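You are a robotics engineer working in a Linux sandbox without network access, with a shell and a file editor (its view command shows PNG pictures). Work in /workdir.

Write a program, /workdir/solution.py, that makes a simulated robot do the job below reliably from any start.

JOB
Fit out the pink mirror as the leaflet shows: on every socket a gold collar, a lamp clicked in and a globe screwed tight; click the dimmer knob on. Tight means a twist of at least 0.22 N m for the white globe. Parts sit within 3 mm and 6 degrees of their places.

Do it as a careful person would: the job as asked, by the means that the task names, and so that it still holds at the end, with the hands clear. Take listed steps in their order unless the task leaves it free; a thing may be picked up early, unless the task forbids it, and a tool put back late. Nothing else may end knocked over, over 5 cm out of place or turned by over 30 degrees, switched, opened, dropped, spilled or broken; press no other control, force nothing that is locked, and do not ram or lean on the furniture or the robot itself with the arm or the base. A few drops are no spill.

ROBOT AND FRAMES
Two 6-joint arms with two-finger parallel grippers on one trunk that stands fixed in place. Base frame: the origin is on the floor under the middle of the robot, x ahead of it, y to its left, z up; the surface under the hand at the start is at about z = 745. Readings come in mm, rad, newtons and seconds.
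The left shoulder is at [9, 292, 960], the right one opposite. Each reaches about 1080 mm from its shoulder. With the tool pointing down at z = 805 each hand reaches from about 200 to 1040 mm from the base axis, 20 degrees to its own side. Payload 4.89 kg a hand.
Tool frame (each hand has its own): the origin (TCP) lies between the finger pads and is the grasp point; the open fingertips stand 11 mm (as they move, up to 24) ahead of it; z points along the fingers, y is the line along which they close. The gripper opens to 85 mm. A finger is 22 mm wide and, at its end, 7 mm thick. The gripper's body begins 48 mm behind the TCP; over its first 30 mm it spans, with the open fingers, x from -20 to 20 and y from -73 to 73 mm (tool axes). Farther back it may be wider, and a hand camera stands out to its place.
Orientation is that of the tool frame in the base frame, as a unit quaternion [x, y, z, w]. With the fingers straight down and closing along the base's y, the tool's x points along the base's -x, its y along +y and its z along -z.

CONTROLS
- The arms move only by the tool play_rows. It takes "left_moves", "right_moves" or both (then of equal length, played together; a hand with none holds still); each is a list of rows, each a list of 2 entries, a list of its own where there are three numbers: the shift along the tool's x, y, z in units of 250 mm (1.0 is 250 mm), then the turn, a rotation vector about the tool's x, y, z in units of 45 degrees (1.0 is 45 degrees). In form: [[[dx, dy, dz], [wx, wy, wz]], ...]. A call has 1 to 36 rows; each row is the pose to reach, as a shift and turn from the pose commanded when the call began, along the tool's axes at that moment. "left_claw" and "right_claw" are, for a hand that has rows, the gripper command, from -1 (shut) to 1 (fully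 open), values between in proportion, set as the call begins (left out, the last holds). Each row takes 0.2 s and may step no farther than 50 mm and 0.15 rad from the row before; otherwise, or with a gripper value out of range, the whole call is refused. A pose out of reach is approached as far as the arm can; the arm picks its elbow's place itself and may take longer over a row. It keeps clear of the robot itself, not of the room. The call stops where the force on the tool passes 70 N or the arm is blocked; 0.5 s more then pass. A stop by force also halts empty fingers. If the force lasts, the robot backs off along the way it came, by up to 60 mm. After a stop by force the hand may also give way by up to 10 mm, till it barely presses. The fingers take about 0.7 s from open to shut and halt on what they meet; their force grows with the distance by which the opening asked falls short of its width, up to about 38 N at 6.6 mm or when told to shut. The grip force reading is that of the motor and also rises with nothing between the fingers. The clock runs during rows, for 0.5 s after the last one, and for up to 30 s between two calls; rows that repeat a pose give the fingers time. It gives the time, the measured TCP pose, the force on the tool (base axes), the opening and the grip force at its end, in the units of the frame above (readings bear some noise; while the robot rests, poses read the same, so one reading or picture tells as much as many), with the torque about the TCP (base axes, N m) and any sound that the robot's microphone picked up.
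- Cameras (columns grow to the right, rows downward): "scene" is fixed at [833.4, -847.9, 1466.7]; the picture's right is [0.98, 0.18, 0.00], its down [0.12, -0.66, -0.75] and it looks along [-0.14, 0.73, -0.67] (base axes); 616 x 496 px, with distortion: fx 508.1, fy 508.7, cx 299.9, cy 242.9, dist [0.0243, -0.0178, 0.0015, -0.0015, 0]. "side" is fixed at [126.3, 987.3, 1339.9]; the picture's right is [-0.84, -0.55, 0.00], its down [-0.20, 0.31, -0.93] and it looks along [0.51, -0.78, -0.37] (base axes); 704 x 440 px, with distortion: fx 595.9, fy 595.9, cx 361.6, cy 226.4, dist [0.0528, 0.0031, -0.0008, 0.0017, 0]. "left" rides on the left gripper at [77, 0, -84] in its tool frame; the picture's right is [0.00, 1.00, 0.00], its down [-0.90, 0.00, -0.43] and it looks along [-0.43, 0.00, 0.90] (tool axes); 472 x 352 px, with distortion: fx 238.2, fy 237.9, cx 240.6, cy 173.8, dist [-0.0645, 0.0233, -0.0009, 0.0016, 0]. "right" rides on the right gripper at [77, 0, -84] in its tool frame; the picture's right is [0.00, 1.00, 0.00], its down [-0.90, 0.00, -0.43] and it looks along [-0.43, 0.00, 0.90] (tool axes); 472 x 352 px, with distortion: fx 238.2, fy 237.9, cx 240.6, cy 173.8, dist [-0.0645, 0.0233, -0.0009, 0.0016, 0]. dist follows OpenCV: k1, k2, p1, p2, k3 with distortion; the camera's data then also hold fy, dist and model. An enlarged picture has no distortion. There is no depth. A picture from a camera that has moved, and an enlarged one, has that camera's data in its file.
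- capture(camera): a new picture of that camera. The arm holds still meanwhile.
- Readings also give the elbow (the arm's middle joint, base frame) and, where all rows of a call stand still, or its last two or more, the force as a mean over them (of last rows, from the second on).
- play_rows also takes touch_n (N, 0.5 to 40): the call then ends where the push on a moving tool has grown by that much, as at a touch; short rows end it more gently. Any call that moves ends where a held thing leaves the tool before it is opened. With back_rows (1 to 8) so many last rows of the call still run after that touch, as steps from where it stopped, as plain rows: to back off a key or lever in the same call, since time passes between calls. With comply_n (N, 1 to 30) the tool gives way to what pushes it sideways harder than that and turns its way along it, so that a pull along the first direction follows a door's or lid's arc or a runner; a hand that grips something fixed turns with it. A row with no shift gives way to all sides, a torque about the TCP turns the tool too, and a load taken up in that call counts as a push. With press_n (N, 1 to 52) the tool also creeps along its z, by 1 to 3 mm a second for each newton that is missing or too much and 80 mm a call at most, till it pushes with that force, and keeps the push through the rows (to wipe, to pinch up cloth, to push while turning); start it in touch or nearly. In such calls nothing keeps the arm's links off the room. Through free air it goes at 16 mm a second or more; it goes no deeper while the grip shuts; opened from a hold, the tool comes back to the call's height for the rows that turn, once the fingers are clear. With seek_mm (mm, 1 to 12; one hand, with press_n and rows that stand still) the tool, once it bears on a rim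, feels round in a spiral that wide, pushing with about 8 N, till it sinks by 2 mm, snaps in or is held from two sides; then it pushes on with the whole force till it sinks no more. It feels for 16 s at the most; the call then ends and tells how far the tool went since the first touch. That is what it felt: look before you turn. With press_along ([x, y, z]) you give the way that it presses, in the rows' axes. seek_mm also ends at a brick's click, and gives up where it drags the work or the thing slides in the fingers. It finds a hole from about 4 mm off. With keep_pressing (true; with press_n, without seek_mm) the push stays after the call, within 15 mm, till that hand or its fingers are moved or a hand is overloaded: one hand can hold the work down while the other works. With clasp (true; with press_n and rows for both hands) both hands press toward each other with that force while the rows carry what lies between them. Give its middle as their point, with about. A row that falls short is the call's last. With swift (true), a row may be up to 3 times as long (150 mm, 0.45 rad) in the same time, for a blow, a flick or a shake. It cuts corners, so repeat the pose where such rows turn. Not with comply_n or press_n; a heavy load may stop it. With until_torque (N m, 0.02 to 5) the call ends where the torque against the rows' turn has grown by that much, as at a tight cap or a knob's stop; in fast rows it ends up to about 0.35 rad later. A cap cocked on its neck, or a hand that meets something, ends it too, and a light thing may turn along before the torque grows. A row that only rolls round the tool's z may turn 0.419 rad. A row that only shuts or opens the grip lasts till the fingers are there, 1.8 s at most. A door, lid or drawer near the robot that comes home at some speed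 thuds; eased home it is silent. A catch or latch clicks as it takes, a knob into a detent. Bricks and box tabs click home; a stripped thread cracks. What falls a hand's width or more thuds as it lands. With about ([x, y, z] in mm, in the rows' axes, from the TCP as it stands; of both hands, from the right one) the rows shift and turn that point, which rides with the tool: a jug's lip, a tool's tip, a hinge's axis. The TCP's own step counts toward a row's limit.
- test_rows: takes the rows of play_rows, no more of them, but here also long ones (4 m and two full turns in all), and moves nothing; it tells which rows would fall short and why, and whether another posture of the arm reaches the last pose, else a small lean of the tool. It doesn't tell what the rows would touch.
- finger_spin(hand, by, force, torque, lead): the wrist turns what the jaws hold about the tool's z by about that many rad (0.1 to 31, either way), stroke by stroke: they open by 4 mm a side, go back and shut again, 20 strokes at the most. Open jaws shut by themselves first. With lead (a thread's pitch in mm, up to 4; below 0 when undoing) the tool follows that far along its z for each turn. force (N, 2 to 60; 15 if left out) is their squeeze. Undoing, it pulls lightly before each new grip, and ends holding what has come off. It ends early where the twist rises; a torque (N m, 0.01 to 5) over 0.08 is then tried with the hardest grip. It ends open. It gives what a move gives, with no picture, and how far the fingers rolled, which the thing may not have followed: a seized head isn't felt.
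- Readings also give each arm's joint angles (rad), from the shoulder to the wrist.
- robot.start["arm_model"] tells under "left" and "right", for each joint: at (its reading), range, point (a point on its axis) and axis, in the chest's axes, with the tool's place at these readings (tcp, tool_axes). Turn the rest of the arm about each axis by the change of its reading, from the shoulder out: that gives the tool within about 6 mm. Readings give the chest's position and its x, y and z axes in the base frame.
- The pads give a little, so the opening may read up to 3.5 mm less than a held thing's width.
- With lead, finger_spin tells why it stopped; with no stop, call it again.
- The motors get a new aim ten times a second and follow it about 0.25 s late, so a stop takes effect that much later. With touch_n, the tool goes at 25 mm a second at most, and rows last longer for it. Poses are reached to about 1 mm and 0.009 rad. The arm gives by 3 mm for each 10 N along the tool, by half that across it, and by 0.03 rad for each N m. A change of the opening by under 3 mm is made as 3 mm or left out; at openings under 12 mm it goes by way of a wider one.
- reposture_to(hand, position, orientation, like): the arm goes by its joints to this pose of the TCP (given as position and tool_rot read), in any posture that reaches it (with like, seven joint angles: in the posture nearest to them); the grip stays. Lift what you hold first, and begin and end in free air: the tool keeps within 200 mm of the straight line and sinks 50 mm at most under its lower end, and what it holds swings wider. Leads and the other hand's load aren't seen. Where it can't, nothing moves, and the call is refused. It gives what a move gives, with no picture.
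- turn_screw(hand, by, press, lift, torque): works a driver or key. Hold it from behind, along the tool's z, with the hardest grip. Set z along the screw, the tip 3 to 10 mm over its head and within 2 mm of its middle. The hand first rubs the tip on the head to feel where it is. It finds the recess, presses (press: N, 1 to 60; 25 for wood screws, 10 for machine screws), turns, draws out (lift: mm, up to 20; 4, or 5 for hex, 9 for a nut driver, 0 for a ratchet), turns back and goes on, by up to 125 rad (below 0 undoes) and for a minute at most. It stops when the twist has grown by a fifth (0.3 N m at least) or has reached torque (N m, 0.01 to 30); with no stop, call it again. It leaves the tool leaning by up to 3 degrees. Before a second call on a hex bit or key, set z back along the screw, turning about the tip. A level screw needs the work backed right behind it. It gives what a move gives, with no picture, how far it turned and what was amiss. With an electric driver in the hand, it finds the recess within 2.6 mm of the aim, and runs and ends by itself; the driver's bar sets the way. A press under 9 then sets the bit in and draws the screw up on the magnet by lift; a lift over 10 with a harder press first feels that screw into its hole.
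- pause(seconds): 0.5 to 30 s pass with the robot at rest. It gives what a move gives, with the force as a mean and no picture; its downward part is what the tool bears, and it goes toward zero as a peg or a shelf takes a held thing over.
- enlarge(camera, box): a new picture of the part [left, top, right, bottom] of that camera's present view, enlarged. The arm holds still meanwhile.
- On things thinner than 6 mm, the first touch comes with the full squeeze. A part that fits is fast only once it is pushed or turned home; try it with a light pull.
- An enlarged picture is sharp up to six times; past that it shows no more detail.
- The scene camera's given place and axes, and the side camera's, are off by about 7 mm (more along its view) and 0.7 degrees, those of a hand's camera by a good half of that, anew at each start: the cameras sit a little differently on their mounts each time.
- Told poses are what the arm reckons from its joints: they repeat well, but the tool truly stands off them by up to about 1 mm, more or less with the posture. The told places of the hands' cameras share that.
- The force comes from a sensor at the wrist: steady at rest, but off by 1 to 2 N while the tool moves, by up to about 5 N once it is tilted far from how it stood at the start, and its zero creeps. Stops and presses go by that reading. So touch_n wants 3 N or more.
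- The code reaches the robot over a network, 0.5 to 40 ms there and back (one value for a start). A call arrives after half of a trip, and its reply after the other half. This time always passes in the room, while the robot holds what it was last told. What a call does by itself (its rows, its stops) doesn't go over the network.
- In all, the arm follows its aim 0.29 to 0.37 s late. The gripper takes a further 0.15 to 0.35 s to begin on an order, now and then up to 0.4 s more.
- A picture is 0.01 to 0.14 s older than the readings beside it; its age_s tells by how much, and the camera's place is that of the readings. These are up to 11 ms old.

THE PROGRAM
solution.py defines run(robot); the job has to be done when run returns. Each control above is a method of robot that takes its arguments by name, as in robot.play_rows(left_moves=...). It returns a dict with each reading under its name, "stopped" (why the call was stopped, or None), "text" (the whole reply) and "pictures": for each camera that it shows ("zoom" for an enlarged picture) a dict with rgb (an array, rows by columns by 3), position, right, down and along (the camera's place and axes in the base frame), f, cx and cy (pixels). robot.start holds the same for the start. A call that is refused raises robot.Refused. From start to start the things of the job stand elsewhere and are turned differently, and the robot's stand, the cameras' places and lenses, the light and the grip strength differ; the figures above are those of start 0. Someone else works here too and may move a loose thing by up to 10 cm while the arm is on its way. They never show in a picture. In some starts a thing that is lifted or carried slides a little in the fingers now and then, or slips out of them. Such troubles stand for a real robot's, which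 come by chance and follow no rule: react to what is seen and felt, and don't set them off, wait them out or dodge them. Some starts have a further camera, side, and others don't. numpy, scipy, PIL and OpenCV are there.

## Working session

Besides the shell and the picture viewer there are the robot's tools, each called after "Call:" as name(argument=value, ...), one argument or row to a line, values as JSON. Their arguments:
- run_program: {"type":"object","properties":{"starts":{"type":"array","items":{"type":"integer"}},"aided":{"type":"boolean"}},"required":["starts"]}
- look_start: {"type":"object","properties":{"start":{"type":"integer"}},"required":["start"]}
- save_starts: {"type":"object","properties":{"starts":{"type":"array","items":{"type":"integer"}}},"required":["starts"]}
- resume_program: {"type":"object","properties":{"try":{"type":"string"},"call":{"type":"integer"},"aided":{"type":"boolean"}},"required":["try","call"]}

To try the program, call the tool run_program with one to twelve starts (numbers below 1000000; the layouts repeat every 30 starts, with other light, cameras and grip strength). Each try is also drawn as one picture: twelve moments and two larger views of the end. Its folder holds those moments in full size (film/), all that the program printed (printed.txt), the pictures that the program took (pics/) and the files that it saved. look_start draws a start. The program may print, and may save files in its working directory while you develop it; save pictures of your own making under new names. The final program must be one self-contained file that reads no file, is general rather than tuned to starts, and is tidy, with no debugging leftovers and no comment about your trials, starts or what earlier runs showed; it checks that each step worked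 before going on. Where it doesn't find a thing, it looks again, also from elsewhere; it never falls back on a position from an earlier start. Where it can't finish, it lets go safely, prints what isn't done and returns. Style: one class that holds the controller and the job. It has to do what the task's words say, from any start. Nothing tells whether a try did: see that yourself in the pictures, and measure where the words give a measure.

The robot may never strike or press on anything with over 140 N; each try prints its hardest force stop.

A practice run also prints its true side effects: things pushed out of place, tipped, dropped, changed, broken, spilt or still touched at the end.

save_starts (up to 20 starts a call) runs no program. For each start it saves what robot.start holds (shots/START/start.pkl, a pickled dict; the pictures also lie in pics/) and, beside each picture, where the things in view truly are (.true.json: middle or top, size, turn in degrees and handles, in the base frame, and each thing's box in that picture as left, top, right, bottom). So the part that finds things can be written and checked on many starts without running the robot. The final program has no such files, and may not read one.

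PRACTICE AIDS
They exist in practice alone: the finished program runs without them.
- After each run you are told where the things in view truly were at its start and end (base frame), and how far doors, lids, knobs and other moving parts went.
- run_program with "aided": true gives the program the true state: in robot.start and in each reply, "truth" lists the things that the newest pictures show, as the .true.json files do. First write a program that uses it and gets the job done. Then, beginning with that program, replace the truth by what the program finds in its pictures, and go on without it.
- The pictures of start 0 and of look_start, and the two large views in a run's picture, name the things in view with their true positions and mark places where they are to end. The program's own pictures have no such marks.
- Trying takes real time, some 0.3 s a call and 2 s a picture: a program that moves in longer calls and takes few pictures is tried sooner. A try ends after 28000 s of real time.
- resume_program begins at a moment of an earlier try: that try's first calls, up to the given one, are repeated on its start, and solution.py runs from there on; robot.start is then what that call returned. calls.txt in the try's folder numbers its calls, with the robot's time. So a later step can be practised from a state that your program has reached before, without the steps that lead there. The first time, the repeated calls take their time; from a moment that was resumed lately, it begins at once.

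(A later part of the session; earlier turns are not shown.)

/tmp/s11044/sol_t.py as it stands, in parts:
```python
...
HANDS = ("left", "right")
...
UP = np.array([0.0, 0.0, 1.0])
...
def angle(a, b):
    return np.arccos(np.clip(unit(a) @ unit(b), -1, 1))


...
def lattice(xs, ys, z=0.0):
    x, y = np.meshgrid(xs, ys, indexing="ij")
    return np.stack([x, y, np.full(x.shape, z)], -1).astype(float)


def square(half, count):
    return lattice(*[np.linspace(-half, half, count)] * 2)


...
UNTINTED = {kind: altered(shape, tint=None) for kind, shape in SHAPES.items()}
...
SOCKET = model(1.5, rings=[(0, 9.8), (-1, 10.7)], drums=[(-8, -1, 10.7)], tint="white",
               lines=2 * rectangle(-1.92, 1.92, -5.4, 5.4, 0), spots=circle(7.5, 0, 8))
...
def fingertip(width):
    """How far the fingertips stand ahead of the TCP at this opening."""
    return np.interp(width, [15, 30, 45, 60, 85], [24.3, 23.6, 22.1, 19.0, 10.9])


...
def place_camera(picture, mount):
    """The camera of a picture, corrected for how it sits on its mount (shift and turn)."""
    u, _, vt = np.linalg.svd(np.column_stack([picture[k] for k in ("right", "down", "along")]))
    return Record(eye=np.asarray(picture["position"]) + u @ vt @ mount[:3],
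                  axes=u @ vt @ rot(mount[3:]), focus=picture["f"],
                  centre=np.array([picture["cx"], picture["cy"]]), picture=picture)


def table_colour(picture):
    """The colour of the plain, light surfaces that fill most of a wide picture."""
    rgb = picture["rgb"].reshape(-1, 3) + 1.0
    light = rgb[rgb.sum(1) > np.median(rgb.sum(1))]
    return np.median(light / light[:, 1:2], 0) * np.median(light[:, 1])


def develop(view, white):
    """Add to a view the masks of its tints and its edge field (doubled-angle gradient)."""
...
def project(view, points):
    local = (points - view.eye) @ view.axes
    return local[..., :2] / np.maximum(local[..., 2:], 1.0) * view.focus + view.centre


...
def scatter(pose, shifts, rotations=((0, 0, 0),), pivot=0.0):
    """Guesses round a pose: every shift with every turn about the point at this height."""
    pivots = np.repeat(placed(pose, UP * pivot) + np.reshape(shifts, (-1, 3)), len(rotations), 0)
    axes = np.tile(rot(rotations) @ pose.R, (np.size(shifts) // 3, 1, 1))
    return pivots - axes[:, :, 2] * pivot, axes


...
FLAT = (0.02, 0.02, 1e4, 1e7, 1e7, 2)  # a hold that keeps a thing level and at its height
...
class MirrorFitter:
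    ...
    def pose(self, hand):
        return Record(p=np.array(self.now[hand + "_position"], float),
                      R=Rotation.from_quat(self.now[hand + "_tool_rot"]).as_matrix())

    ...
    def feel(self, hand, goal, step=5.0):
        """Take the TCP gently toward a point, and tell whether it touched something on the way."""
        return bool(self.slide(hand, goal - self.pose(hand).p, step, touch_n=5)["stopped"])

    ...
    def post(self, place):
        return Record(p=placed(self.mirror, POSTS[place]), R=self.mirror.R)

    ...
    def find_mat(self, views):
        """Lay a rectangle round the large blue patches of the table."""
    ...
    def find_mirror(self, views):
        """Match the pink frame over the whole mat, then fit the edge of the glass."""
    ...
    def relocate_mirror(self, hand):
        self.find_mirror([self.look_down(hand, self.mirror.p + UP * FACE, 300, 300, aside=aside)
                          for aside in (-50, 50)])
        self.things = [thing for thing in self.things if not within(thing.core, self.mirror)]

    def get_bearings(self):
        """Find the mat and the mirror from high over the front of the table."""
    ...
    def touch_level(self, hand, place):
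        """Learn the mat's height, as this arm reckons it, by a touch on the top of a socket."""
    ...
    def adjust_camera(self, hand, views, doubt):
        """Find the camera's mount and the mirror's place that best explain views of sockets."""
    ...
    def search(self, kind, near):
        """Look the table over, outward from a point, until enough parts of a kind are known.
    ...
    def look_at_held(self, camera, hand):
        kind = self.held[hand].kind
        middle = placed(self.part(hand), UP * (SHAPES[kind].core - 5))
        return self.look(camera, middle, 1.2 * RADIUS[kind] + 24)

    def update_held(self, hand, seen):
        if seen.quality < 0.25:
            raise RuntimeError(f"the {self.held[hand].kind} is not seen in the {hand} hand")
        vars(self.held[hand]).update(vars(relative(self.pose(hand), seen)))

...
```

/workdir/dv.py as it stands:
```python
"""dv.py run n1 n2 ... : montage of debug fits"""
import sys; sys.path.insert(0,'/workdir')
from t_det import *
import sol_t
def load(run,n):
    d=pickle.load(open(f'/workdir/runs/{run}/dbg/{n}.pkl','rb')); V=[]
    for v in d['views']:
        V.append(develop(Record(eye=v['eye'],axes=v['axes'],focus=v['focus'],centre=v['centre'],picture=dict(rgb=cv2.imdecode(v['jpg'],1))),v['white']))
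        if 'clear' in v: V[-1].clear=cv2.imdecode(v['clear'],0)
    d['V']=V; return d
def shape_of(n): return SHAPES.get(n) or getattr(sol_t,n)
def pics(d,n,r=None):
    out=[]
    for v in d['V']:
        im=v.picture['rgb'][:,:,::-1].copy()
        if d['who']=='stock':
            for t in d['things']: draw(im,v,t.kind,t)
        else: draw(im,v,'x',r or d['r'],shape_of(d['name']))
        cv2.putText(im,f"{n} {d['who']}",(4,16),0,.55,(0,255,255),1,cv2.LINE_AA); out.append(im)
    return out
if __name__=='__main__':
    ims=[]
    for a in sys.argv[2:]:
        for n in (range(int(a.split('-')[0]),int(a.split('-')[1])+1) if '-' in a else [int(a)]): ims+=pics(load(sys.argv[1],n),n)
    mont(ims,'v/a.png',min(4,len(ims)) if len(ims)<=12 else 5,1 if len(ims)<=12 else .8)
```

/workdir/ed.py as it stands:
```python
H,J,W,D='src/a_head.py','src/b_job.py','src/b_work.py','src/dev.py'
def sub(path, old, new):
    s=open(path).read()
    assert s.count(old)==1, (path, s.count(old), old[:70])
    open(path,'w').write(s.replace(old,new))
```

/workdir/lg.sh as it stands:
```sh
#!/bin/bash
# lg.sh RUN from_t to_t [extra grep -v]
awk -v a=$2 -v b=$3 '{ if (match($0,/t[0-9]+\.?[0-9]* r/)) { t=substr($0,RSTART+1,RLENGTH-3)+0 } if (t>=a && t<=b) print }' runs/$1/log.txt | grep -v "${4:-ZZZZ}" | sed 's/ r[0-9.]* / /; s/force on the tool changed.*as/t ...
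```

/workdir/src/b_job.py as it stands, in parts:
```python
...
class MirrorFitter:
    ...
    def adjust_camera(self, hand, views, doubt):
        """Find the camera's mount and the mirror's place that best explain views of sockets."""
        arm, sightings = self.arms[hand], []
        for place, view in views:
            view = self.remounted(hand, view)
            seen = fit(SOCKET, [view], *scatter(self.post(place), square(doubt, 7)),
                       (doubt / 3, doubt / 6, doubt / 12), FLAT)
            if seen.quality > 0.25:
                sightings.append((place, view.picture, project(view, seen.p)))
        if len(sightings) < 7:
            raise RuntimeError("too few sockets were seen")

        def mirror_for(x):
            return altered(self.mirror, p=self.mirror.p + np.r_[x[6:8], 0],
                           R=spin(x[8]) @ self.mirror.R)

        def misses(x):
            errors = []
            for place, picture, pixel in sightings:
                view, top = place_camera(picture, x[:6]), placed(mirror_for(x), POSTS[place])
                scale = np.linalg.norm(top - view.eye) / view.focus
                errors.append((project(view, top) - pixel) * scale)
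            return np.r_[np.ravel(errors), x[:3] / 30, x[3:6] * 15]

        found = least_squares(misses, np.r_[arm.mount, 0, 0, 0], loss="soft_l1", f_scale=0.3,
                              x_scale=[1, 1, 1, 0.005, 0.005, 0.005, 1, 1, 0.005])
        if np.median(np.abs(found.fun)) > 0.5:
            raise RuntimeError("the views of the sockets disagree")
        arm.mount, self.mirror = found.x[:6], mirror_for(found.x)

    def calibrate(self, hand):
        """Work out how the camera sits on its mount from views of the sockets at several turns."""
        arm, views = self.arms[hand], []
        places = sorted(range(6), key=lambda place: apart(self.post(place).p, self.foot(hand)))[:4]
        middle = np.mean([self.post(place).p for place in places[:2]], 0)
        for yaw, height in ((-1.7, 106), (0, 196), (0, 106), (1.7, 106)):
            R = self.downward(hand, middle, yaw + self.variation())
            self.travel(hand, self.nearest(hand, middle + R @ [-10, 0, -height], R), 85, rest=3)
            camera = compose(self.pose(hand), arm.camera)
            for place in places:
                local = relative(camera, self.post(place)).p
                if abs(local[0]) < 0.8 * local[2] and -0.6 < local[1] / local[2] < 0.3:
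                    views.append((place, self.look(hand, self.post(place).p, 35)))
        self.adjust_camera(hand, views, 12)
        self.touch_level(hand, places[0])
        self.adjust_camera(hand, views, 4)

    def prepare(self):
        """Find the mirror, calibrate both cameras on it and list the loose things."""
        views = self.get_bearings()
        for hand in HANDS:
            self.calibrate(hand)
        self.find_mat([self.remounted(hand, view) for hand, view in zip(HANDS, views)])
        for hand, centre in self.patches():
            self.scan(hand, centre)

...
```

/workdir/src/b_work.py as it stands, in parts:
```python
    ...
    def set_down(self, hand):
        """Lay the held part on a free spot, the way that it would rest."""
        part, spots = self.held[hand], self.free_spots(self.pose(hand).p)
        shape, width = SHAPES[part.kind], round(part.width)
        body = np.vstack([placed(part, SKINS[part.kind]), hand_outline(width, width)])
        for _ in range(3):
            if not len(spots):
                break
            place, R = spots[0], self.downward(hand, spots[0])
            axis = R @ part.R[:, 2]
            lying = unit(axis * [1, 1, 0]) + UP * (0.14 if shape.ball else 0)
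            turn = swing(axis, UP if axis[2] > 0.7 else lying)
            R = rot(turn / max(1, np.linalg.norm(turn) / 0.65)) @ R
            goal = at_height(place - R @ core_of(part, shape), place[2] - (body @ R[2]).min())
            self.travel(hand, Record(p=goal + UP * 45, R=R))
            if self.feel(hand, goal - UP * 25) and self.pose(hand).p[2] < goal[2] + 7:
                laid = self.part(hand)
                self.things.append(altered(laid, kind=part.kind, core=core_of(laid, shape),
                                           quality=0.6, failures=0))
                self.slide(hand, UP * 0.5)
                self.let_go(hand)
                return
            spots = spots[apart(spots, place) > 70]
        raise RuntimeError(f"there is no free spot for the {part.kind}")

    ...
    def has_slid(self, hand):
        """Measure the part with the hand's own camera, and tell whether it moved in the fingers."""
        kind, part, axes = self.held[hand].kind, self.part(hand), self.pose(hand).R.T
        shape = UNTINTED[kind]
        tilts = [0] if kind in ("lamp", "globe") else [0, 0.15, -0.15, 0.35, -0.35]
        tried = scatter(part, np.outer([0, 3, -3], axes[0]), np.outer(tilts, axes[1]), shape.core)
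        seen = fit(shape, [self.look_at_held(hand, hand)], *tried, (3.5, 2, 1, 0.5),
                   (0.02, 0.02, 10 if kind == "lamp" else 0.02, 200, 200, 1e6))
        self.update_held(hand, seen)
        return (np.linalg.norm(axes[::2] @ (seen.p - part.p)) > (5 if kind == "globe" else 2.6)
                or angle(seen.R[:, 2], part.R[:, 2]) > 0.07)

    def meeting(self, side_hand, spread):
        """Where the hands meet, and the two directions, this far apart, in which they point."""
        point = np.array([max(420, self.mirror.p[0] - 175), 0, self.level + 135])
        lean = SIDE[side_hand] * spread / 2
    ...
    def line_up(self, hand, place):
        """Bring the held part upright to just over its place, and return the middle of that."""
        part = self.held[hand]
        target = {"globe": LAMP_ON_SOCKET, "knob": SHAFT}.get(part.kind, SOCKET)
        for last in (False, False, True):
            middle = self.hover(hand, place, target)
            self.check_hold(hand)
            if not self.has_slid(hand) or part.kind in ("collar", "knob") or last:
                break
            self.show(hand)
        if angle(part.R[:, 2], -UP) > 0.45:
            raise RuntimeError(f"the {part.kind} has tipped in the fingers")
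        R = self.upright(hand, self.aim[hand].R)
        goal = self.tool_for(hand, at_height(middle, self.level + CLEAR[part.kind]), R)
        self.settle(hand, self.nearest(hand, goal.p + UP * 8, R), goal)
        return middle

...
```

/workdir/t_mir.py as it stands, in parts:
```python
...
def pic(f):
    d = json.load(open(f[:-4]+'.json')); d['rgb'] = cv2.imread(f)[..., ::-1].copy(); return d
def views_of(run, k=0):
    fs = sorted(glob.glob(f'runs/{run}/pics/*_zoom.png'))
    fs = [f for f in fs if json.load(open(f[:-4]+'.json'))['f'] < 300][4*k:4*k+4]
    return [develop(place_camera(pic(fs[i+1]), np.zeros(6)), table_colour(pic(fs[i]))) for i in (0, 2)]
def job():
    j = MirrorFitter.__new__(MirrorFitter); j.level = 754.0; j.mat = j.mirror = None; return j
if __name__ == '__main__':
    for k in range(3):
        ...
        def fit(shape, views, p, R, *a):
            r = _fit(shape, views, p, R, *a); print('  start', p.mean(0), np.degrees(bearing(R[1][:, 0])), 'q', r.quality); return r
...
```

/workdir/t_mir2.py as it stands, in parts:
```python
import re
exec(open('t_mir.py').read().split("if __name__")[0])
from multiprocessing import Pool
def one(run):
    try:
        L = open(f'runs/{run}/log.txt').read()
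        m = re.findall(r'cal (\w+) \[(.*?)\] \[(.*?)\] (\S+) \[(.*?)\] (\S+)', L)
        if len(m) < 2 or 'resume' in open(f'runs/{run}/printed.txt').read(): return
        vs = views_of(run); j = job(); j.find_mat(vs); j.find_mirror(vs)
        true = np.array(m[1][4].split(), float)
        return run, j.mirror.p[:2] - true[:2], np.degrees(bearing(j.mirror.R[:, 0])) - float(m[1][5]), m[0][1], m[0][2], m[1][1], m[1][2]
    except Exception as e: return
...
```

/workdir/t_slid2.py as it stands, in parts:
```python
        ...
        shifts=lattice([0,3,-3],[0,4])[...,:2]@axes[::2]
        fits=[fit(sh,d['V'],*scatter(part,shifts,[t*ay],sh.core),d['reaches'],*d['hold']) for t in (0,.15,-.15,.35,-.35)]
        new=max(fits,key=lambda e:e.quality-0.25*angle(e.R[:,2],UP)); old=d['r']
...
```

View /workdir/v/a.png

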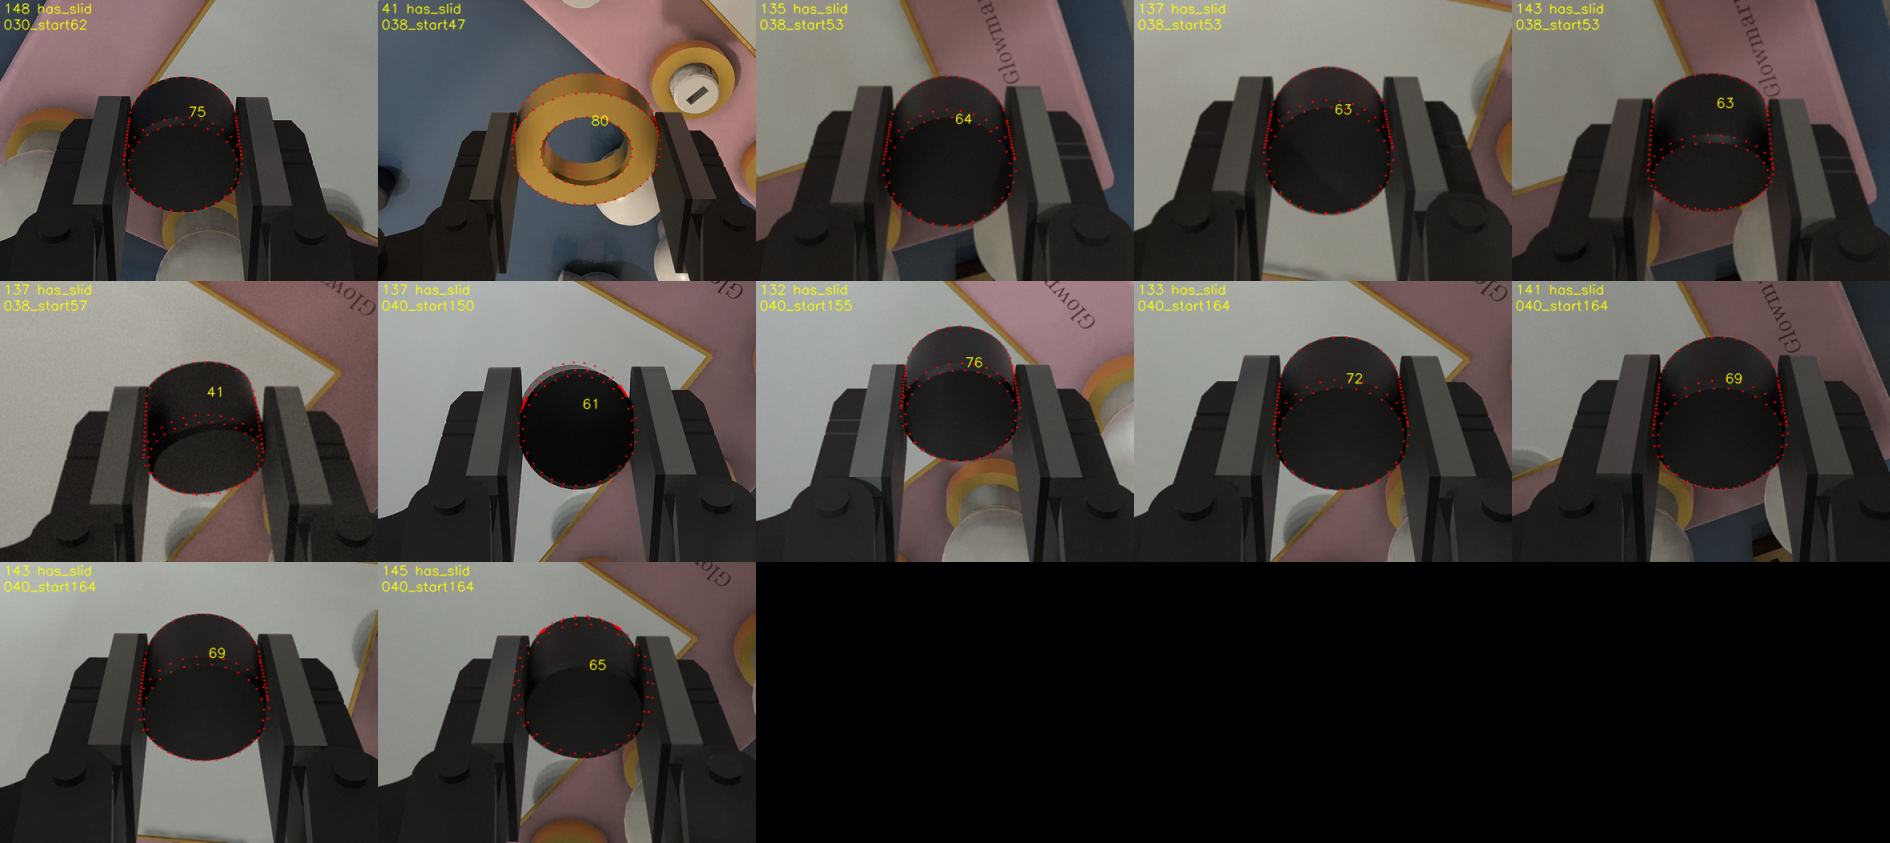

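```bash
cd /workdir && cp -r src src_bak_040 && python3 - <<'E'
from ed import *
sub(W, '''        """Measure the part with the hand's own camera, and tell whether it moved in the fingers."""
        kind, part, axes = self.held[hand].kind, self.part(hand), self.pose(hand).R.T
        shape = UNTINTED[kind]
        tilts = [0] if kind in ("lamp", "globe") else [0, 0.15, -0.15, 0.35, -0.35]
        tried = scatter(part, np.outer([0, 3, -3], axes[0]), np.outer(tilts, axes[1]), shape.core)
        seen = fit(shape, [self.look_at_held(hand, hand)], *tried, (3.5, 2, 1, 0.5),
                   (0.02, 0.02, 10 if kind == "lamp" else 0.02, 200, 200, 1e6))
        self.update_held(hand, seen)
''', '''        """Measure the part with the hand's own camera, and tell whether it moved in the fingers.

        One view is a weak judge of tilt, so of two good fits the straighter one is preferred.
        """
        kind, part, axes = self.held[hand].kind, self.part(hand), self.pose(hand).R.T
        shape, views = UNTINTED[kind], [self.look_at_held(hand, hand)]
        tilts, drops = ([0], [0]) if kind in ("lamp", "globe") else (np.arange(-4, 5) / 10, [0, 4])
        shifts = lattice([0, 3, -3], drops)[..., :2] @ axes[::2]
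        hold = (0.02, 0.02, 10 if kind == "lamp" else 0.02, 200, 200, 1e6)
        seen = max((fit(shape, views, *scatter(part, shifts, [tilt * axes[1]], shape.core),
                        (3.5, 2, 1, 0.5), hold) for tilt in tilts),
                   key=lambda each: each.quality - 0.25 * angle(each.R[:, 2], -axes[2]))
        self.update_held(hand, seen)
''')
sub(W, '''        if angle(part.R[:, 2], -UP) > 0.45:
            raise RuntimeError(f"the {part.kind} has tipped in the fingers")
''', '''        sunk = part.kind == "knob" and part.p[2] < fingertip(part.width) + 1
        if sunk or angle(part.R[:, 2], -UP) > 0.45:
            raise RuntimeError(f"the {part.kind} has shifted too far in the fingers")
''')
sub(W, '''self.feel(hand, goal - UP * 25) and''', '''self.feel(hand, goal - UP * 25, 2.5) and''')
sub(J, '''            seen = fit(SOCKET, [view], *scatter(self.post(place), square(doubt, 7)),
                       (doubt / 3, doubt / 6, doubt / 12), FLAT)
''', '''            seen = fit(SOCKET, [view], *scatter(self.post(place), square(doubt, 11)),
                       (doubt / 5, doubt / 10, doubt / 20), FLAT)
''')
sub(J, '''        self.adjust_camera(hand, views, 12)
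        self.touch_level(hand, places[0])
        self.adjust_camera(hand, views, 4)
''', '''        self.adjust_camera(hand, views, 20)
        self.touch_level(hand, places[0])
        self.adjust_camera(hand, views, 6.5)
''')
sub(J, '''        views = self.get_bearings()
        for hand in HANDS:
''', '''        for arm in self.arms.values():
            arm.mount = np.zeros(6)
        views = self.get_bearings()
        self.relocate_mirror(HANDS[0])
        for hand in HANDS:
''')
E
sed -i 's/for t in (0,.15,-.15,.35,-.35)/for t in np.arange(-4,5)\/10/' t_slid2.py; python3 t_slid2.py | cut -c1-100
cat > t_cal.py <<'E'
import re
exec(open('t_mir.py').read().split("if __name__")[0])
def one(run):
    L = open(f'runs/{run}/log.txt').read()
    m = re.findall(r'cal (\w+) \[(.*?)\] \[(.*?)\] (\S+) \[(.*?)\] (\S+)', L)
    vs = views_of(run); j = job(); j.find_mat(vs); j.find_mirror(vs); j.arms = dict(left=Record(mount=np.zeros(6)))
    white = None; fs = sorted(glob.glob(f'runs/{run}/pics/*_zoom.png'))
    white = table_colour(pic(fs[0])); n = int(re.search(r'#(\d+) .*travel<touch_level', L)[1])
    count = n - 1 - len(re.findall(r'  #\d+ ', L[:L.index('travel<touch_level')])) + 1 - 4
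    views = []
    for f in fs[4:4 + count]:
        v = develop(place_camera(pic(f), np.zeros(6)), white)
        place = min(range(6), key=lambda p: np.linalg.norm(project(v, j.post(p).p) - [236, 176])); views.append((place, v))
    p0 = j.mirror.p.copy()
    try:
        j.adjust_camera('left', views, 20); j.level = j.mat.p[2] = j.mirror.p[2] = float(m[0][3]); j.adjust_camera('left', views, 6.5)
        print(run, len(views), 'coarse', (p0 - j.mirror.p)[:2], 'dmount', j.arms['left'].mount[:3] - np.array(m[0][1].split(), float), 'dmirror', j.mirror.p - np.array(m[0][4].split(), float))
    except RuntimeError as e: print(run, e)
for r in ['040_start151', '040_start152', '038_start30', '037_start40', '038_start54', '040_start159', '040_start150']: one(r)
E
time python3 t_cal.py
```

```text
030_start62 148 knob old q0.46 t5 | new q0.76 t0 d[ 1.8  1.  -1.6] ['0.37/23', '0.35/17', '0.39/10',
038_start47 41 collar old q0.80 t6 | new q0.82 t5 d[ 0.2 -0.2 -0.4] ['0.26/22', '0.24/17', '0.32/11'
038_start53 135 knob old q0.67 t8 | new q0.64 t7 d[-0.  -0.  -0.1] ['0.43/23', '0.27/16', '0.58/8', 
038_start53 137 knob old q0.65 t29 | new q0.63 t8 d[ 4.1  1.  -8.8] ['0.64/30', '0.58/27', '0.47/19'
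038_start53 143 knob old q0.64 t17 | new q0.66 t16 d[ 0.3  0.5 -0.6] ['0.44/25', '0.31/18', '0.21/12
038_start57 137 knob old q0.43 t11 | new q0.47 t13 d[-0.7 -0.5  0.8] ['0.22/24', '0.16/17', '0.31/11
040_start150 137 knob old q0.64 t25 | new q0.74 t27 d[0.4 0.4 0.2] ['0.74/27', '0.47/20', '0.27/13',
040_start155 132 knob old q0.47 t9 | new q0.77 t0 d[ 0.2  0.2 -2. ] ['0.32/23', '0.37/16', '0.47/11'
040_start164 133 knob old q0.45 t21 | new q0.72 t0 d[ 1.5  1.2 -6. ] ['0.59/24', '0.37/17', '0.38/11
040_start164 141 knob old q0.47 t23 | new q0.70 t0 d[ 1.1  2.6 -7.2] ['0.54/25', '0.35/18', '0.34/11
040_start164 143 knob old q0.62 t25 | new q0.78 t2 d[ 2.9  0.6 -8.4] ['0.61/44', '0.25/39', '0.37/34
040_start164 145 knob old q0.68 t27 | new q0.61 t1 d[ 2.6  2.1 -9.2] ['0.56/45', '0.68/42', '0.41/37
268
040_start151 13 coarse [-16.02  -5.9 ] dmount [0.03 0.7  0.38] dmirror [ 0.02 -0.31  0.  ]
040_start152 11 coarse [-10.64   6.6 ] dmount [-0.  0. -0.] dmirror [-0.03  0.04  0.  ]
038_start30 13 coarse [-11.67   3.61] dmount [-0.05  0.02 -0.03] dmirror [0.02 0.04 0.  ]
037_start40 13 coarse [-10.09  -6.77] dmount [-0.03  0.06  0.  ] dmirror [-0.  0.  0.]
038_start54 13 coarse [-3.96 -9.52] dmount [-0.02 -0.01  0.03] dmirror [-0.03 -0.04  0.  ]
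040_start159 12 coarse [-4.99 10.34] dmount [0.04 0.35 0.32] dmirror [-0.16 -0.15  0.  ]
040_start150 13 coarse [-9.86 -0.02] dmount [-0.05  0.06  0.  ] dmirror [-0.01  0.01  0.  ]
real	0m16.369s
user	0m16.491s
sys	0m1.031s
```

```bash
cd /workdir && W=190 ./lg.sh 040_start154 1100 1175 | grep -v "park<\|look_down"; echo; W=210 ./lg.sh 040_start158 98 135 | grep -v "park<\|look_down"; echo;  W=250 ./lg.sh 040_start158 205 300 | grep -v "park<\|look_down"
```

```text
 #688 t1100.9 back_off<let_go l n2 p[577.7 -57.0 881.1] F[0.5 -0.9 -0.3] T0.0 w55.6/0 q0.98 
 FIT126 is_on globe q0.77 d[-0.1 0.4 0. ] tilt0.0
@t1101 DONE
@t1101 fit_one globe vacant [4] known 1 ck 1100.9
 STOCK127 g[ 907 -243 765] 79 q0.52
@t1112 pick globe [ 907.2 -243.5 765.2] tilt 79 right pass cost 2.7 lean 12 open 57 place 4
 #695 t1117.7 travel<pick r n24 claw=0.34 p[836.3 -243.2 909.2] F[0.7 -1.1 -1.1] T-0.03 w57.1/0 q-2.63 
 #696 t1119.7 travel<pick r n7 claw=0.34 p[908.3 -243.3 821.2] F[1.2 -0.7 -0.3] T-0.01 w57.1/0 q-2.77 
 FIT128 pick globe q0.27 d[ 0.2 0.4 -0. ] tilt0.4
 #698 t1122.4 feel<pick r n10 touch_n=5 p[909.8 -244.0 773.1] F[0.6 -1.2 -0.3] T-0.02 w57.1/0 q-2.77 
 #699 t1124.5 set_grip<close_on r n1 claw=-1.0 p[909.8 -244.0 773.1] F[0.6 -1.4 -0.5] T-0.03 w43.5/34 q-2.77 
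 #700 t1125.3 pick<pick r n1 p[909.3 -244.4 818.2] F[1.0 -0.7 -0.7] T-0.02 w43.5/35 q-2.77 
@t1125 held right [ 27.2 -12.1 8.2] axis [-52.6 22.7 0.1] blade 65
 #701 t1129.1 travel<hand_over r n16 p[479.9 13.8 914.6] F[1.2 -1.9 0.1] T0.12 w43.5/34 q-0.78 
 #702 t1133.4 hand_over l n18 claw=0.46 p[482.1 66.9 955.1] F[-0.2 -0.1 0.0] T0.1 w62.4/0 q0.16 
 FIT129 gauge globe q0.79 d[ 0.5 -17.9 10.8] tilt119.7
@t1133 TROUBLE RuntimeError the globe lies badly in the right hand
 #706 t1139.2 travel<set_down r n5 p[459.8 5.7 819.7] F[0.7 -2.1 0.9] T0.11 w43.5/34 q-0.32 
 #707 t1141.9 feel<set_down r n14 touch_n=5 p[460.8 6.1 774.9] F[1.9 -1.8 1.3] T0.2 w43.5/35 q-0.32 row 11 (right) touch 
 #708 t1142.8 set_down<free_hands r n1 p[460.7 6.1 774.9] F[1.8 -2.3 1.2] T0.19 w43.5/35 q-0.32 
 #709 t1144.2 set_grip<let_go r n1 claw=0.33 p[460.8 6.1 774.9] F[1.5 -2.2 0.8] T0.18 w56.8/0 q-0.32 
 #710 t1145.2 back_off<let_go r n2 p[451.8 -20.1 810.9] F[1.7 -2.3 0.2] T0.18 w56.8/0 q-0.37 
@t1145 fit_one globe vacant [4] known 1 ck 1145.2
 STOCK130 g[465 11 766] 78 q0.63
@t1150 pick globe [464.8 11.3 765.8] tilt 78 right pass cost 0.8 lean 12 open 57 place 4
 #715 t1153.2 travel<pick r n9 claw=0.34 p[464.0 9.0 822.6] F[0.8 -1.6 0.4] T0.03 w56.8/0 q-0.77 
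 FIT131 pick globe q0.41 d[-2.2 0.4 -0. ] tilt3.4
 #717 t1155.9 feel<pick r n10 touch_n=5 p[463.8 9.5 773.8] F[1.3 -1.3 0.1] T0.04 w56.8/0 q-0.77 
 #718 t1157.7 set_grip<close_on r n1 claw=-1.0 p[463.8 9.4 773.9] F[1.0 -1.6 0.4] T0.03 w44.4/35 q-0.77 
 #719 t1158.5 pick<pick r n1 p[464.2 9.7 818.1] F[0.4 -1.5 0.0] T0.01 w44.4/35 q-0.77 
@t1158 held right [30.4 -0.2 8.4] axis [-57.3 0.4 -0.1] blade -110
 #720 t1160.6 travel<hand_over r n7 p[481.7 14.8 916.5] F[1.2 -2.0 0.8] T0.11 w44.0/33 q-1.16 
 #721 t1164.8 hand_over l n18 claw=0.46 p[482.3 67.1 954.7] F[0.9 0.3 -0.1] T0.0 w62.4/0 q0.15 
 FIT132 gauge globe q0.80 d[-2.7 -7. 7.9] tilt42.1
 #724 t1168.5 settle<hand_over l n5 touch_n=8 p[483.4 29.3 913.5] F[0.4 0.8 0.4] T0.08 w62.4/0 q-0.02 
 #725 t1169.6 settle<hand_over l n2 p[483.9 27.4 914.5] F[0.2 0.5 0.3] T0.11 w62.4/0 q-0.01 
 #726 t1171.8 set_grip<close_on l n1 claw=-1.0 p[484.0 27.5 915.0] F[0.6 0.4 0.4] T0.04 w44.0/35 q-0.02 
 #727 t1173.1 set_grip<hand_over r n1 claw=0.52 p[482.5 15.3 916.3] F[0.6 -2.0 0.3] T0.04 w64.4/0 q-1.16 
 #728 t1174.3 hand_over r n3 claw=1.0 p[481.7 -16.7 948.3] F[1.2 -1.9 0.4] T0.1 w85.2/0 q-1.25 
 FIT133 gauge globe q0.75 d[-0.1 -0.9 -0.8] tilt22.1
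@t1174 held left [ 0. 1. 39.3] axis [ 0.2 -0.7 -57.3] blade 89
@t1174 install left 4 ck 1174.3

 STOCK13 c[729 246 760] 0 q0.61; h[675 159 764] 0 q0.61; c[792 225 760] 0 q0.58; c[858 135 760] 0 q0.57; c[756 160 760] 0 q0.53
@t102 pick collar [756.2 160. 759.5] tilt 0 right fit cost -0.3 lean 0 open 54 place 1
 #78 t104.8 travel<pick r n5 claw=0.27 p[756.4 159.8 826.3] F[1.1 0.5 0.9] T0.01 w54.5/0 q-0.24 
 FIT14 pick collar q0.67 d[ 0.1 -0.1 -0. ] tilt0.0
 #80 t107.5 feel<pick r n10 touch_n=5 p[756.2 159.6 777.3] F[0.6 0.2 0.3] T0.02 w54.5/0 q-0.24 
 #81 t109.6 set_grip<close_on r n1 claw=-1.0 p[756.2 159.7 777.5] F[0.5 -0.2 0.7] T0.02 w39.6/34 q-0.24 
 #82 t110.5 pick<pick r n1 p[756.3 160.0 822.5] F[0.3 0.0 -0.2] T-0.02 w32.8/2 q-0.24 
@t110 TROUBLE RuntimeError the collar is no longer properly held
 #83 t111.1 travel<set_down r n10 p[756.5 160.0 825.9] F[0.0 0.2 -0.2] T-0.01 w0.0/26 q-0.24 row 1 (right) held thing left the tool; the commanded 
 #84 t112.6 set_grip<let_go r n1 claw=-0.25 p[756.5 160.0 826.0] F[0.3 0.3 -0.4] T-0.01 w32.1/0 q-0.24 
 #85 t113.7 back_off<let_go r n2 p[756.6 160.0 870.8] F[0.2 0.5 -0.7] T-0.02 w32.1/0 q-0.24 
 STOCK15 h[674 304 764] 0 q0.75; h[674 232 764] 0 q0.75; c[732 332 760] 0 q0.71; h[674 160 764] 0 q0.69; c[829 305 760] 0 q0.68; h[612 232 764] 0 q0.66; c[728 246 760] 0 q0.63; c[791 225 760] 0 q0.62; c[757 159
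@t124 fit_one collar vacant [0 1 2 3 4 5] known 6 ck 123.5

 #141 t205.3 feel<lower l n6 touch_n=5 p[704.2 -155.7 807.6] F[-0.5 0.5 1.1] T0.0 w39.6/34 q0.34 row 6 (left) touch w 
 short -0.6
 #142 t206.8 set_grip<let_go l n1 claw=0.24 p[704.2 -155.7 807.5] F[-0.4 0.6 0.4] T0.01 w52.8/0 q0.34 
 #143 t207.9 back_off<let_go l n2 p[704.6 -155.8 852.6] F[-0.5 0.0 -0.5] T-0.03 w52.8/0 q0.34 
 FIT30 is_on collar q0.73 d[-0.6 -0.6 -0. ] tilt0.0
@t208 DONE
@t208 fit_one collar vacant [2 4 5] known 3 ck 207.9
 STOCK31 l[872 324 760] 93 q0.58; c[829 305 760] 0 q0.54; l[900 232 751] 93 q0.49
@t213 pick collar [829.3 304.7 759.5] tilt 0 left fit cost -0.3 lean 0 open 54 place 2
 #149 t217.0 travel<pick l n9 claw=0.27 p[829.3 304.4 825.6] F[-0.2 0.4 0.1] T0.01 w54.5/0 q-0.28 
 FIT32 pick collar q0.70 d[-0. 0.2 -0. ] tilt0.0
 #151 t219.8 feel<pick l n10 touch_n=5 p[829.2 305.3 777.4] F[-1.0 0.3 -0.2] T0.0 w54.5/0 q-0.28 
 #152 t221.7 set_grip<close_on l n1 claw=-1.0 p[829.2 305.1 777.5] F[-1.0 0.3 0.2] T0.0 w39.6/34 q-0.28 
 #153 t222.6 pick<pick l n1 p[828.8 305.2 822.6] F[-0.3 0.5 -1.0] T-0.04 w39.6/34 q-0.28 
@t223 held left [-0.2 -0. 24. ] axis [ 0.1 0.2 -57.3] blade 165
@t223 install left 2 ck 222.6
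 #154 t224.7 travel<hover l n10 p[741.7 110.8 909.9] F[-0.8 0.1 -0.9] T-0.02 w0.0/26 q0.22 row 8 (left) held thing left the tool; the commanded p ['heard: thud']
@t225 TROUBLE RuntimeError the left hand was stopped: stopped in row 8 (left hand): the held thing left the tool; the commanded pose is now the measured one
 #155 t225.8 back_off<free_hands l n2 p[741.7 111.6 954.8] F[-0.9 0.8 -0.7] T-0.02 w0.0/26 q0.21 
 STOCK33 h[612 161 764] 0 q0.65; h[674 161 764] 0 q0.64; c[857 135 760] 0 q0.62; c[776 187 760] 0 q0.61
@t228 fit_one collar vacant [2 4 5] known 3 ck 228.5
 STOCK34 l[696 365 751] 93 q0.60; c[732 333 760] 0 q0.59; h[674 305 763] 0 q0.53
@t233 pick collar [732.3 332.9 759.5] tilt 0 left fit cost -0.3 lean 0 open 54 place 2
 #162 t236.4 travel<pick l n7 claw=0.27 p[732.2 333.4 824.8] F[-0.6 -0.2 0.1] T0.03 w54.0/0 q-0.33 
 FIT35 pick collar q0.74 d[-0. -0. -0.] tilt0.1
 #164 t239.1 feel<pick l n10 touch_n=5 p[732.8 332.7 777.3] F[-1.0 0.0 0.1] T-0.01 w54.0/0 q-0.33 
 #165 t241.2 set_grip<close_on l n1 claw=-1.0 p[732.8 332.6 777.2] F[-0.9 0.1 -0.2] T0.02 w40.0/33 q-0.33 
 #166 t242.1 pick<pick l n1 p[732.5 332.8 822.2] F[-0.5 0.3 -0.9] T-0.04 w40.0/34 q-0.33 
@t242 held left [ 0.6 0. 23.7] axis [ -0.1 -0.1 -57.3] blade 165
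@t242 install left 2 ck 242.1
 #167 t244.8 travel<hover l n10 p[714.5 57.8 909.0] F[-0.7 0.5 -0.9] T0.0 w40.0/33 q-0.67 
 FIT36 hover SOCKET q0.78 d[0.8 0.3 0. ] tilt0.0
 FIT37 has_slid collar q0.76 d[ 0.3 -1.6 -0.9] tilt1.0
@t245 held left [-0.9 -0.6 24.4] axis [ 0.3 0.9 -57.3] blade 165
 #170 t246.6 settle<line_up l n5 p[704.2 76.2 832.0] F[-0.7 -0.4 -0.5] T0.0 w40.0/33 q-0.68 
@t247 middle [704.5 74.9 803.5] off [0.4 0.1 0. ]
 short 24.1
 #171 t248.7 feel<lower l n6 touch_n=5 p[704.4 75.8 806.8] F[-0.6 0.1 0.6] T0.0 w40.0/33 q-0.68 row 6 (left) touch w 
 short -1.1
 #172 t250.0 set_grip<let_go l n1 claw=0.25 p[704.4 75.8 806.8] F[-0.7 0.1 -0.2] T0.01 w52.8/0 q-0.68 
 #173 t251.1 back_off<let_go l n2 p[703.7 75.4 851.3] F[-0.8 0.4 -1.1] T-0.02 w52.8/0 q-0.68 
 FIT38 is_on collar q0.75 d[-0.5 0.7 -0. ] tilt0.0
@t251 DONE
@t251 fit_one collar vacant [4 5] known 2 ck 251.1
 STOCK39 c[777 187 760] 0 q0.49
@t255 pick collar [776.8 187.1 759.5] tilt 0 left fit cost -0.3 lean 0 open 54 place 5
 #179 t257.8 travel<pick l n8 claw=0.27 p[776.2 187.0 825.8] F[-0.5 0.3 0.1] T0.01 w54.0/0 q-0.13 
 FIT40 pick collar q0.72 d[-0.1 -0.2 -0. ] tilt0.0
 #181 t260.5 feel<pick l n10 touch_n=5 p[777.3 187.6 777.4] F[-0.6 -0.4 -0.2] T0.02 w54.0/0 q-0.13 
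 #182 t262.5 set_grip<close_on l n1 claw=-1.0 p[777.2 187.6 777.6] F[-0.5 -0.3 -0.5] T0.0 w40.5/34 q-0.13 
 #183 t263.4 pick<pick l n1 p[777.3 187.4 822.1] F[-0.3 -0.7 -0.5] T0.0 w40.7/17 q-0.13 
@t263 held left [ 0.4 -0. 24.1] axis [ -0.2 0. -57.3] blade 165
@t263 install left 5 ck 263.4
 #184 t266.6 travel<hover l n13 p[631.8 -174.9 909.3] F[-0.3 0.1 -0.1] T0.0 w40.7/34 q-0.65 
 FIT41 hover SOCKET q0.77 d[-0.9 0.7 0. ] tilt0.0
 FIT42 has_slid collar q0.65 d[-0.1 -0.5 -2.1] tilt1.8
@t267 held left [ 0. -0.3 26. ] axis [ -0.2 -1.8 -57.3] blade 165
 #187 t268.4 settle<line_up l n5 p[627.3 -154.9 832.7] F[-0.5 -0.3 -0.2] T0.01 w40.7/34 q-0.68 
@t268 middle [ 626.3 -155. 803.5] off [-0.4 0.3 0. ]
 short 23.2
 #188 t270.5 feel<lower l n6 touch_n=5 p[627.1 -154.8 809.1] F[-1.1 -0.2 0.9] T0.01 w40.7/34 q-0.68 row 6 (left) touch w 
 short -0.4
 #189 t272.0 set_grip<let_go l n1 claw=0.26 p[627.1 -154.8 809.1] F[-0.9 0.1 0.1] T0.0 w53.6/0 q-0.68 
 #190 t273.1 back_off<let_go l n2 p[628.2 -153.9 854.2] F[-0.8 -0.3 -0.3] T-0.03 w53.6/0 q-0.68 
 FIT43 is_on collar q0.70 d[-0.6 -0.1 -0. ] tilt0.0
@t273 DONE
@t273 fit_one collar vacant [4] known 1 ck 273.1
 STOCK44 c[857 135 760] 0 q0.48
@t278 pick collar [857.3 135. 759.5] tilt 0 left fit cost -0.3 lean 0 open 54 place 4
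 #196 t281.5 travel<pick l n10 claw=0.27 p[858.1 134.6 826.2] F[-1.0 0.0 -0.5] T0.04 w54.5/0 q-0.08 
 FIT45 pick collar q0.69 d[ 0.2 -0.1 -0. ] tilt0.0
 #198 t284.2 feel<pick l n10 touch_n=5 p[857.7 135.3 777.4] F[-0.6 0.1 0.2] T0.01 w54.5/0 q-0.08 
 #199 t286.2 set_grip<close_on l n1 claw=-1.0 p[857.7 135.3 777.6] F[-0.7 0.1 0.4] T0.01 w40.7/34 q-0.08 
 #200 t287.0 pick<pick l n1 p[857.2 135.0 822.4] F[-0.2 0.2 -1.2] T-0.02 w40.7/34 q-0.08 
@t287 held left [ 0.1 -0. 24.1] axis [ 0. 0. -57.3] blade 165
@t287 install left 4 ck 287.0
 #201 t289.7 travel<hover l n10 p[636.5 57.1 909.7] F[-0.4 -0.3 -0.9] T-0.02 w40.7/34 q-0.68 
 FIT46 hover SOCKET q0.75 d[0.9 0.4 0. ] tilt0.0
 FIT47 has_slid collar q0.76 d[ 0. -1. -0.7] tilt0.4
@t290 held left [-0.7 -0.5 24.7] axis [ 0.3 -0.3 -57.3] blade 165
 #204 t291.5 settle<line_up l n5 p[627.4 76.0 832.9] F[0.1 -0.4 -0.5] T-0.03 w40.7/34 q-0.71 
 #205 t292.6 settle<line_up l n2 p[626.6 75.9 832.0] F[-0.4 -0.4 -0.4] T0.01 w40.7/34 q-0.71 
@t293 middle [626.5 75. 803.5] off [0.4 0.2 0. ]
 short 23.8
 #206 t294.7 feel<lower l n6 touch_n=5 p[627.0 75.9 807.3] F[-0.1 -0.5 0.4] T0.01 w40.7/34 q-0.71 row 6 (left) touch w 
 short -0.9
 #207 t296.0 set_grip<let_go l n1 claw=0.26 p[627.0 75.9 807.2] F[-0.3 -0.5 -0.5] T0.0 w53.6/0 q-0.71 
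 #208 t297.1 back_off<let_go l n2 p[626.9 75.6 852.2] F[-0.2 -0.4 -0.7] T-0.01 w53.6/0 q-0.70 
 FIT48 is_on collar q0.74 d[-0.2 0.3 -0. ] tilt0.0
@t297 DONE
@t297 fit_one lamp vacant [0 1 2 3 4 5] known 6 ck 297.1
```

```bash
cd /workdir && python3 dv.py 040_start154 127-133
```

```text
(no output)
```

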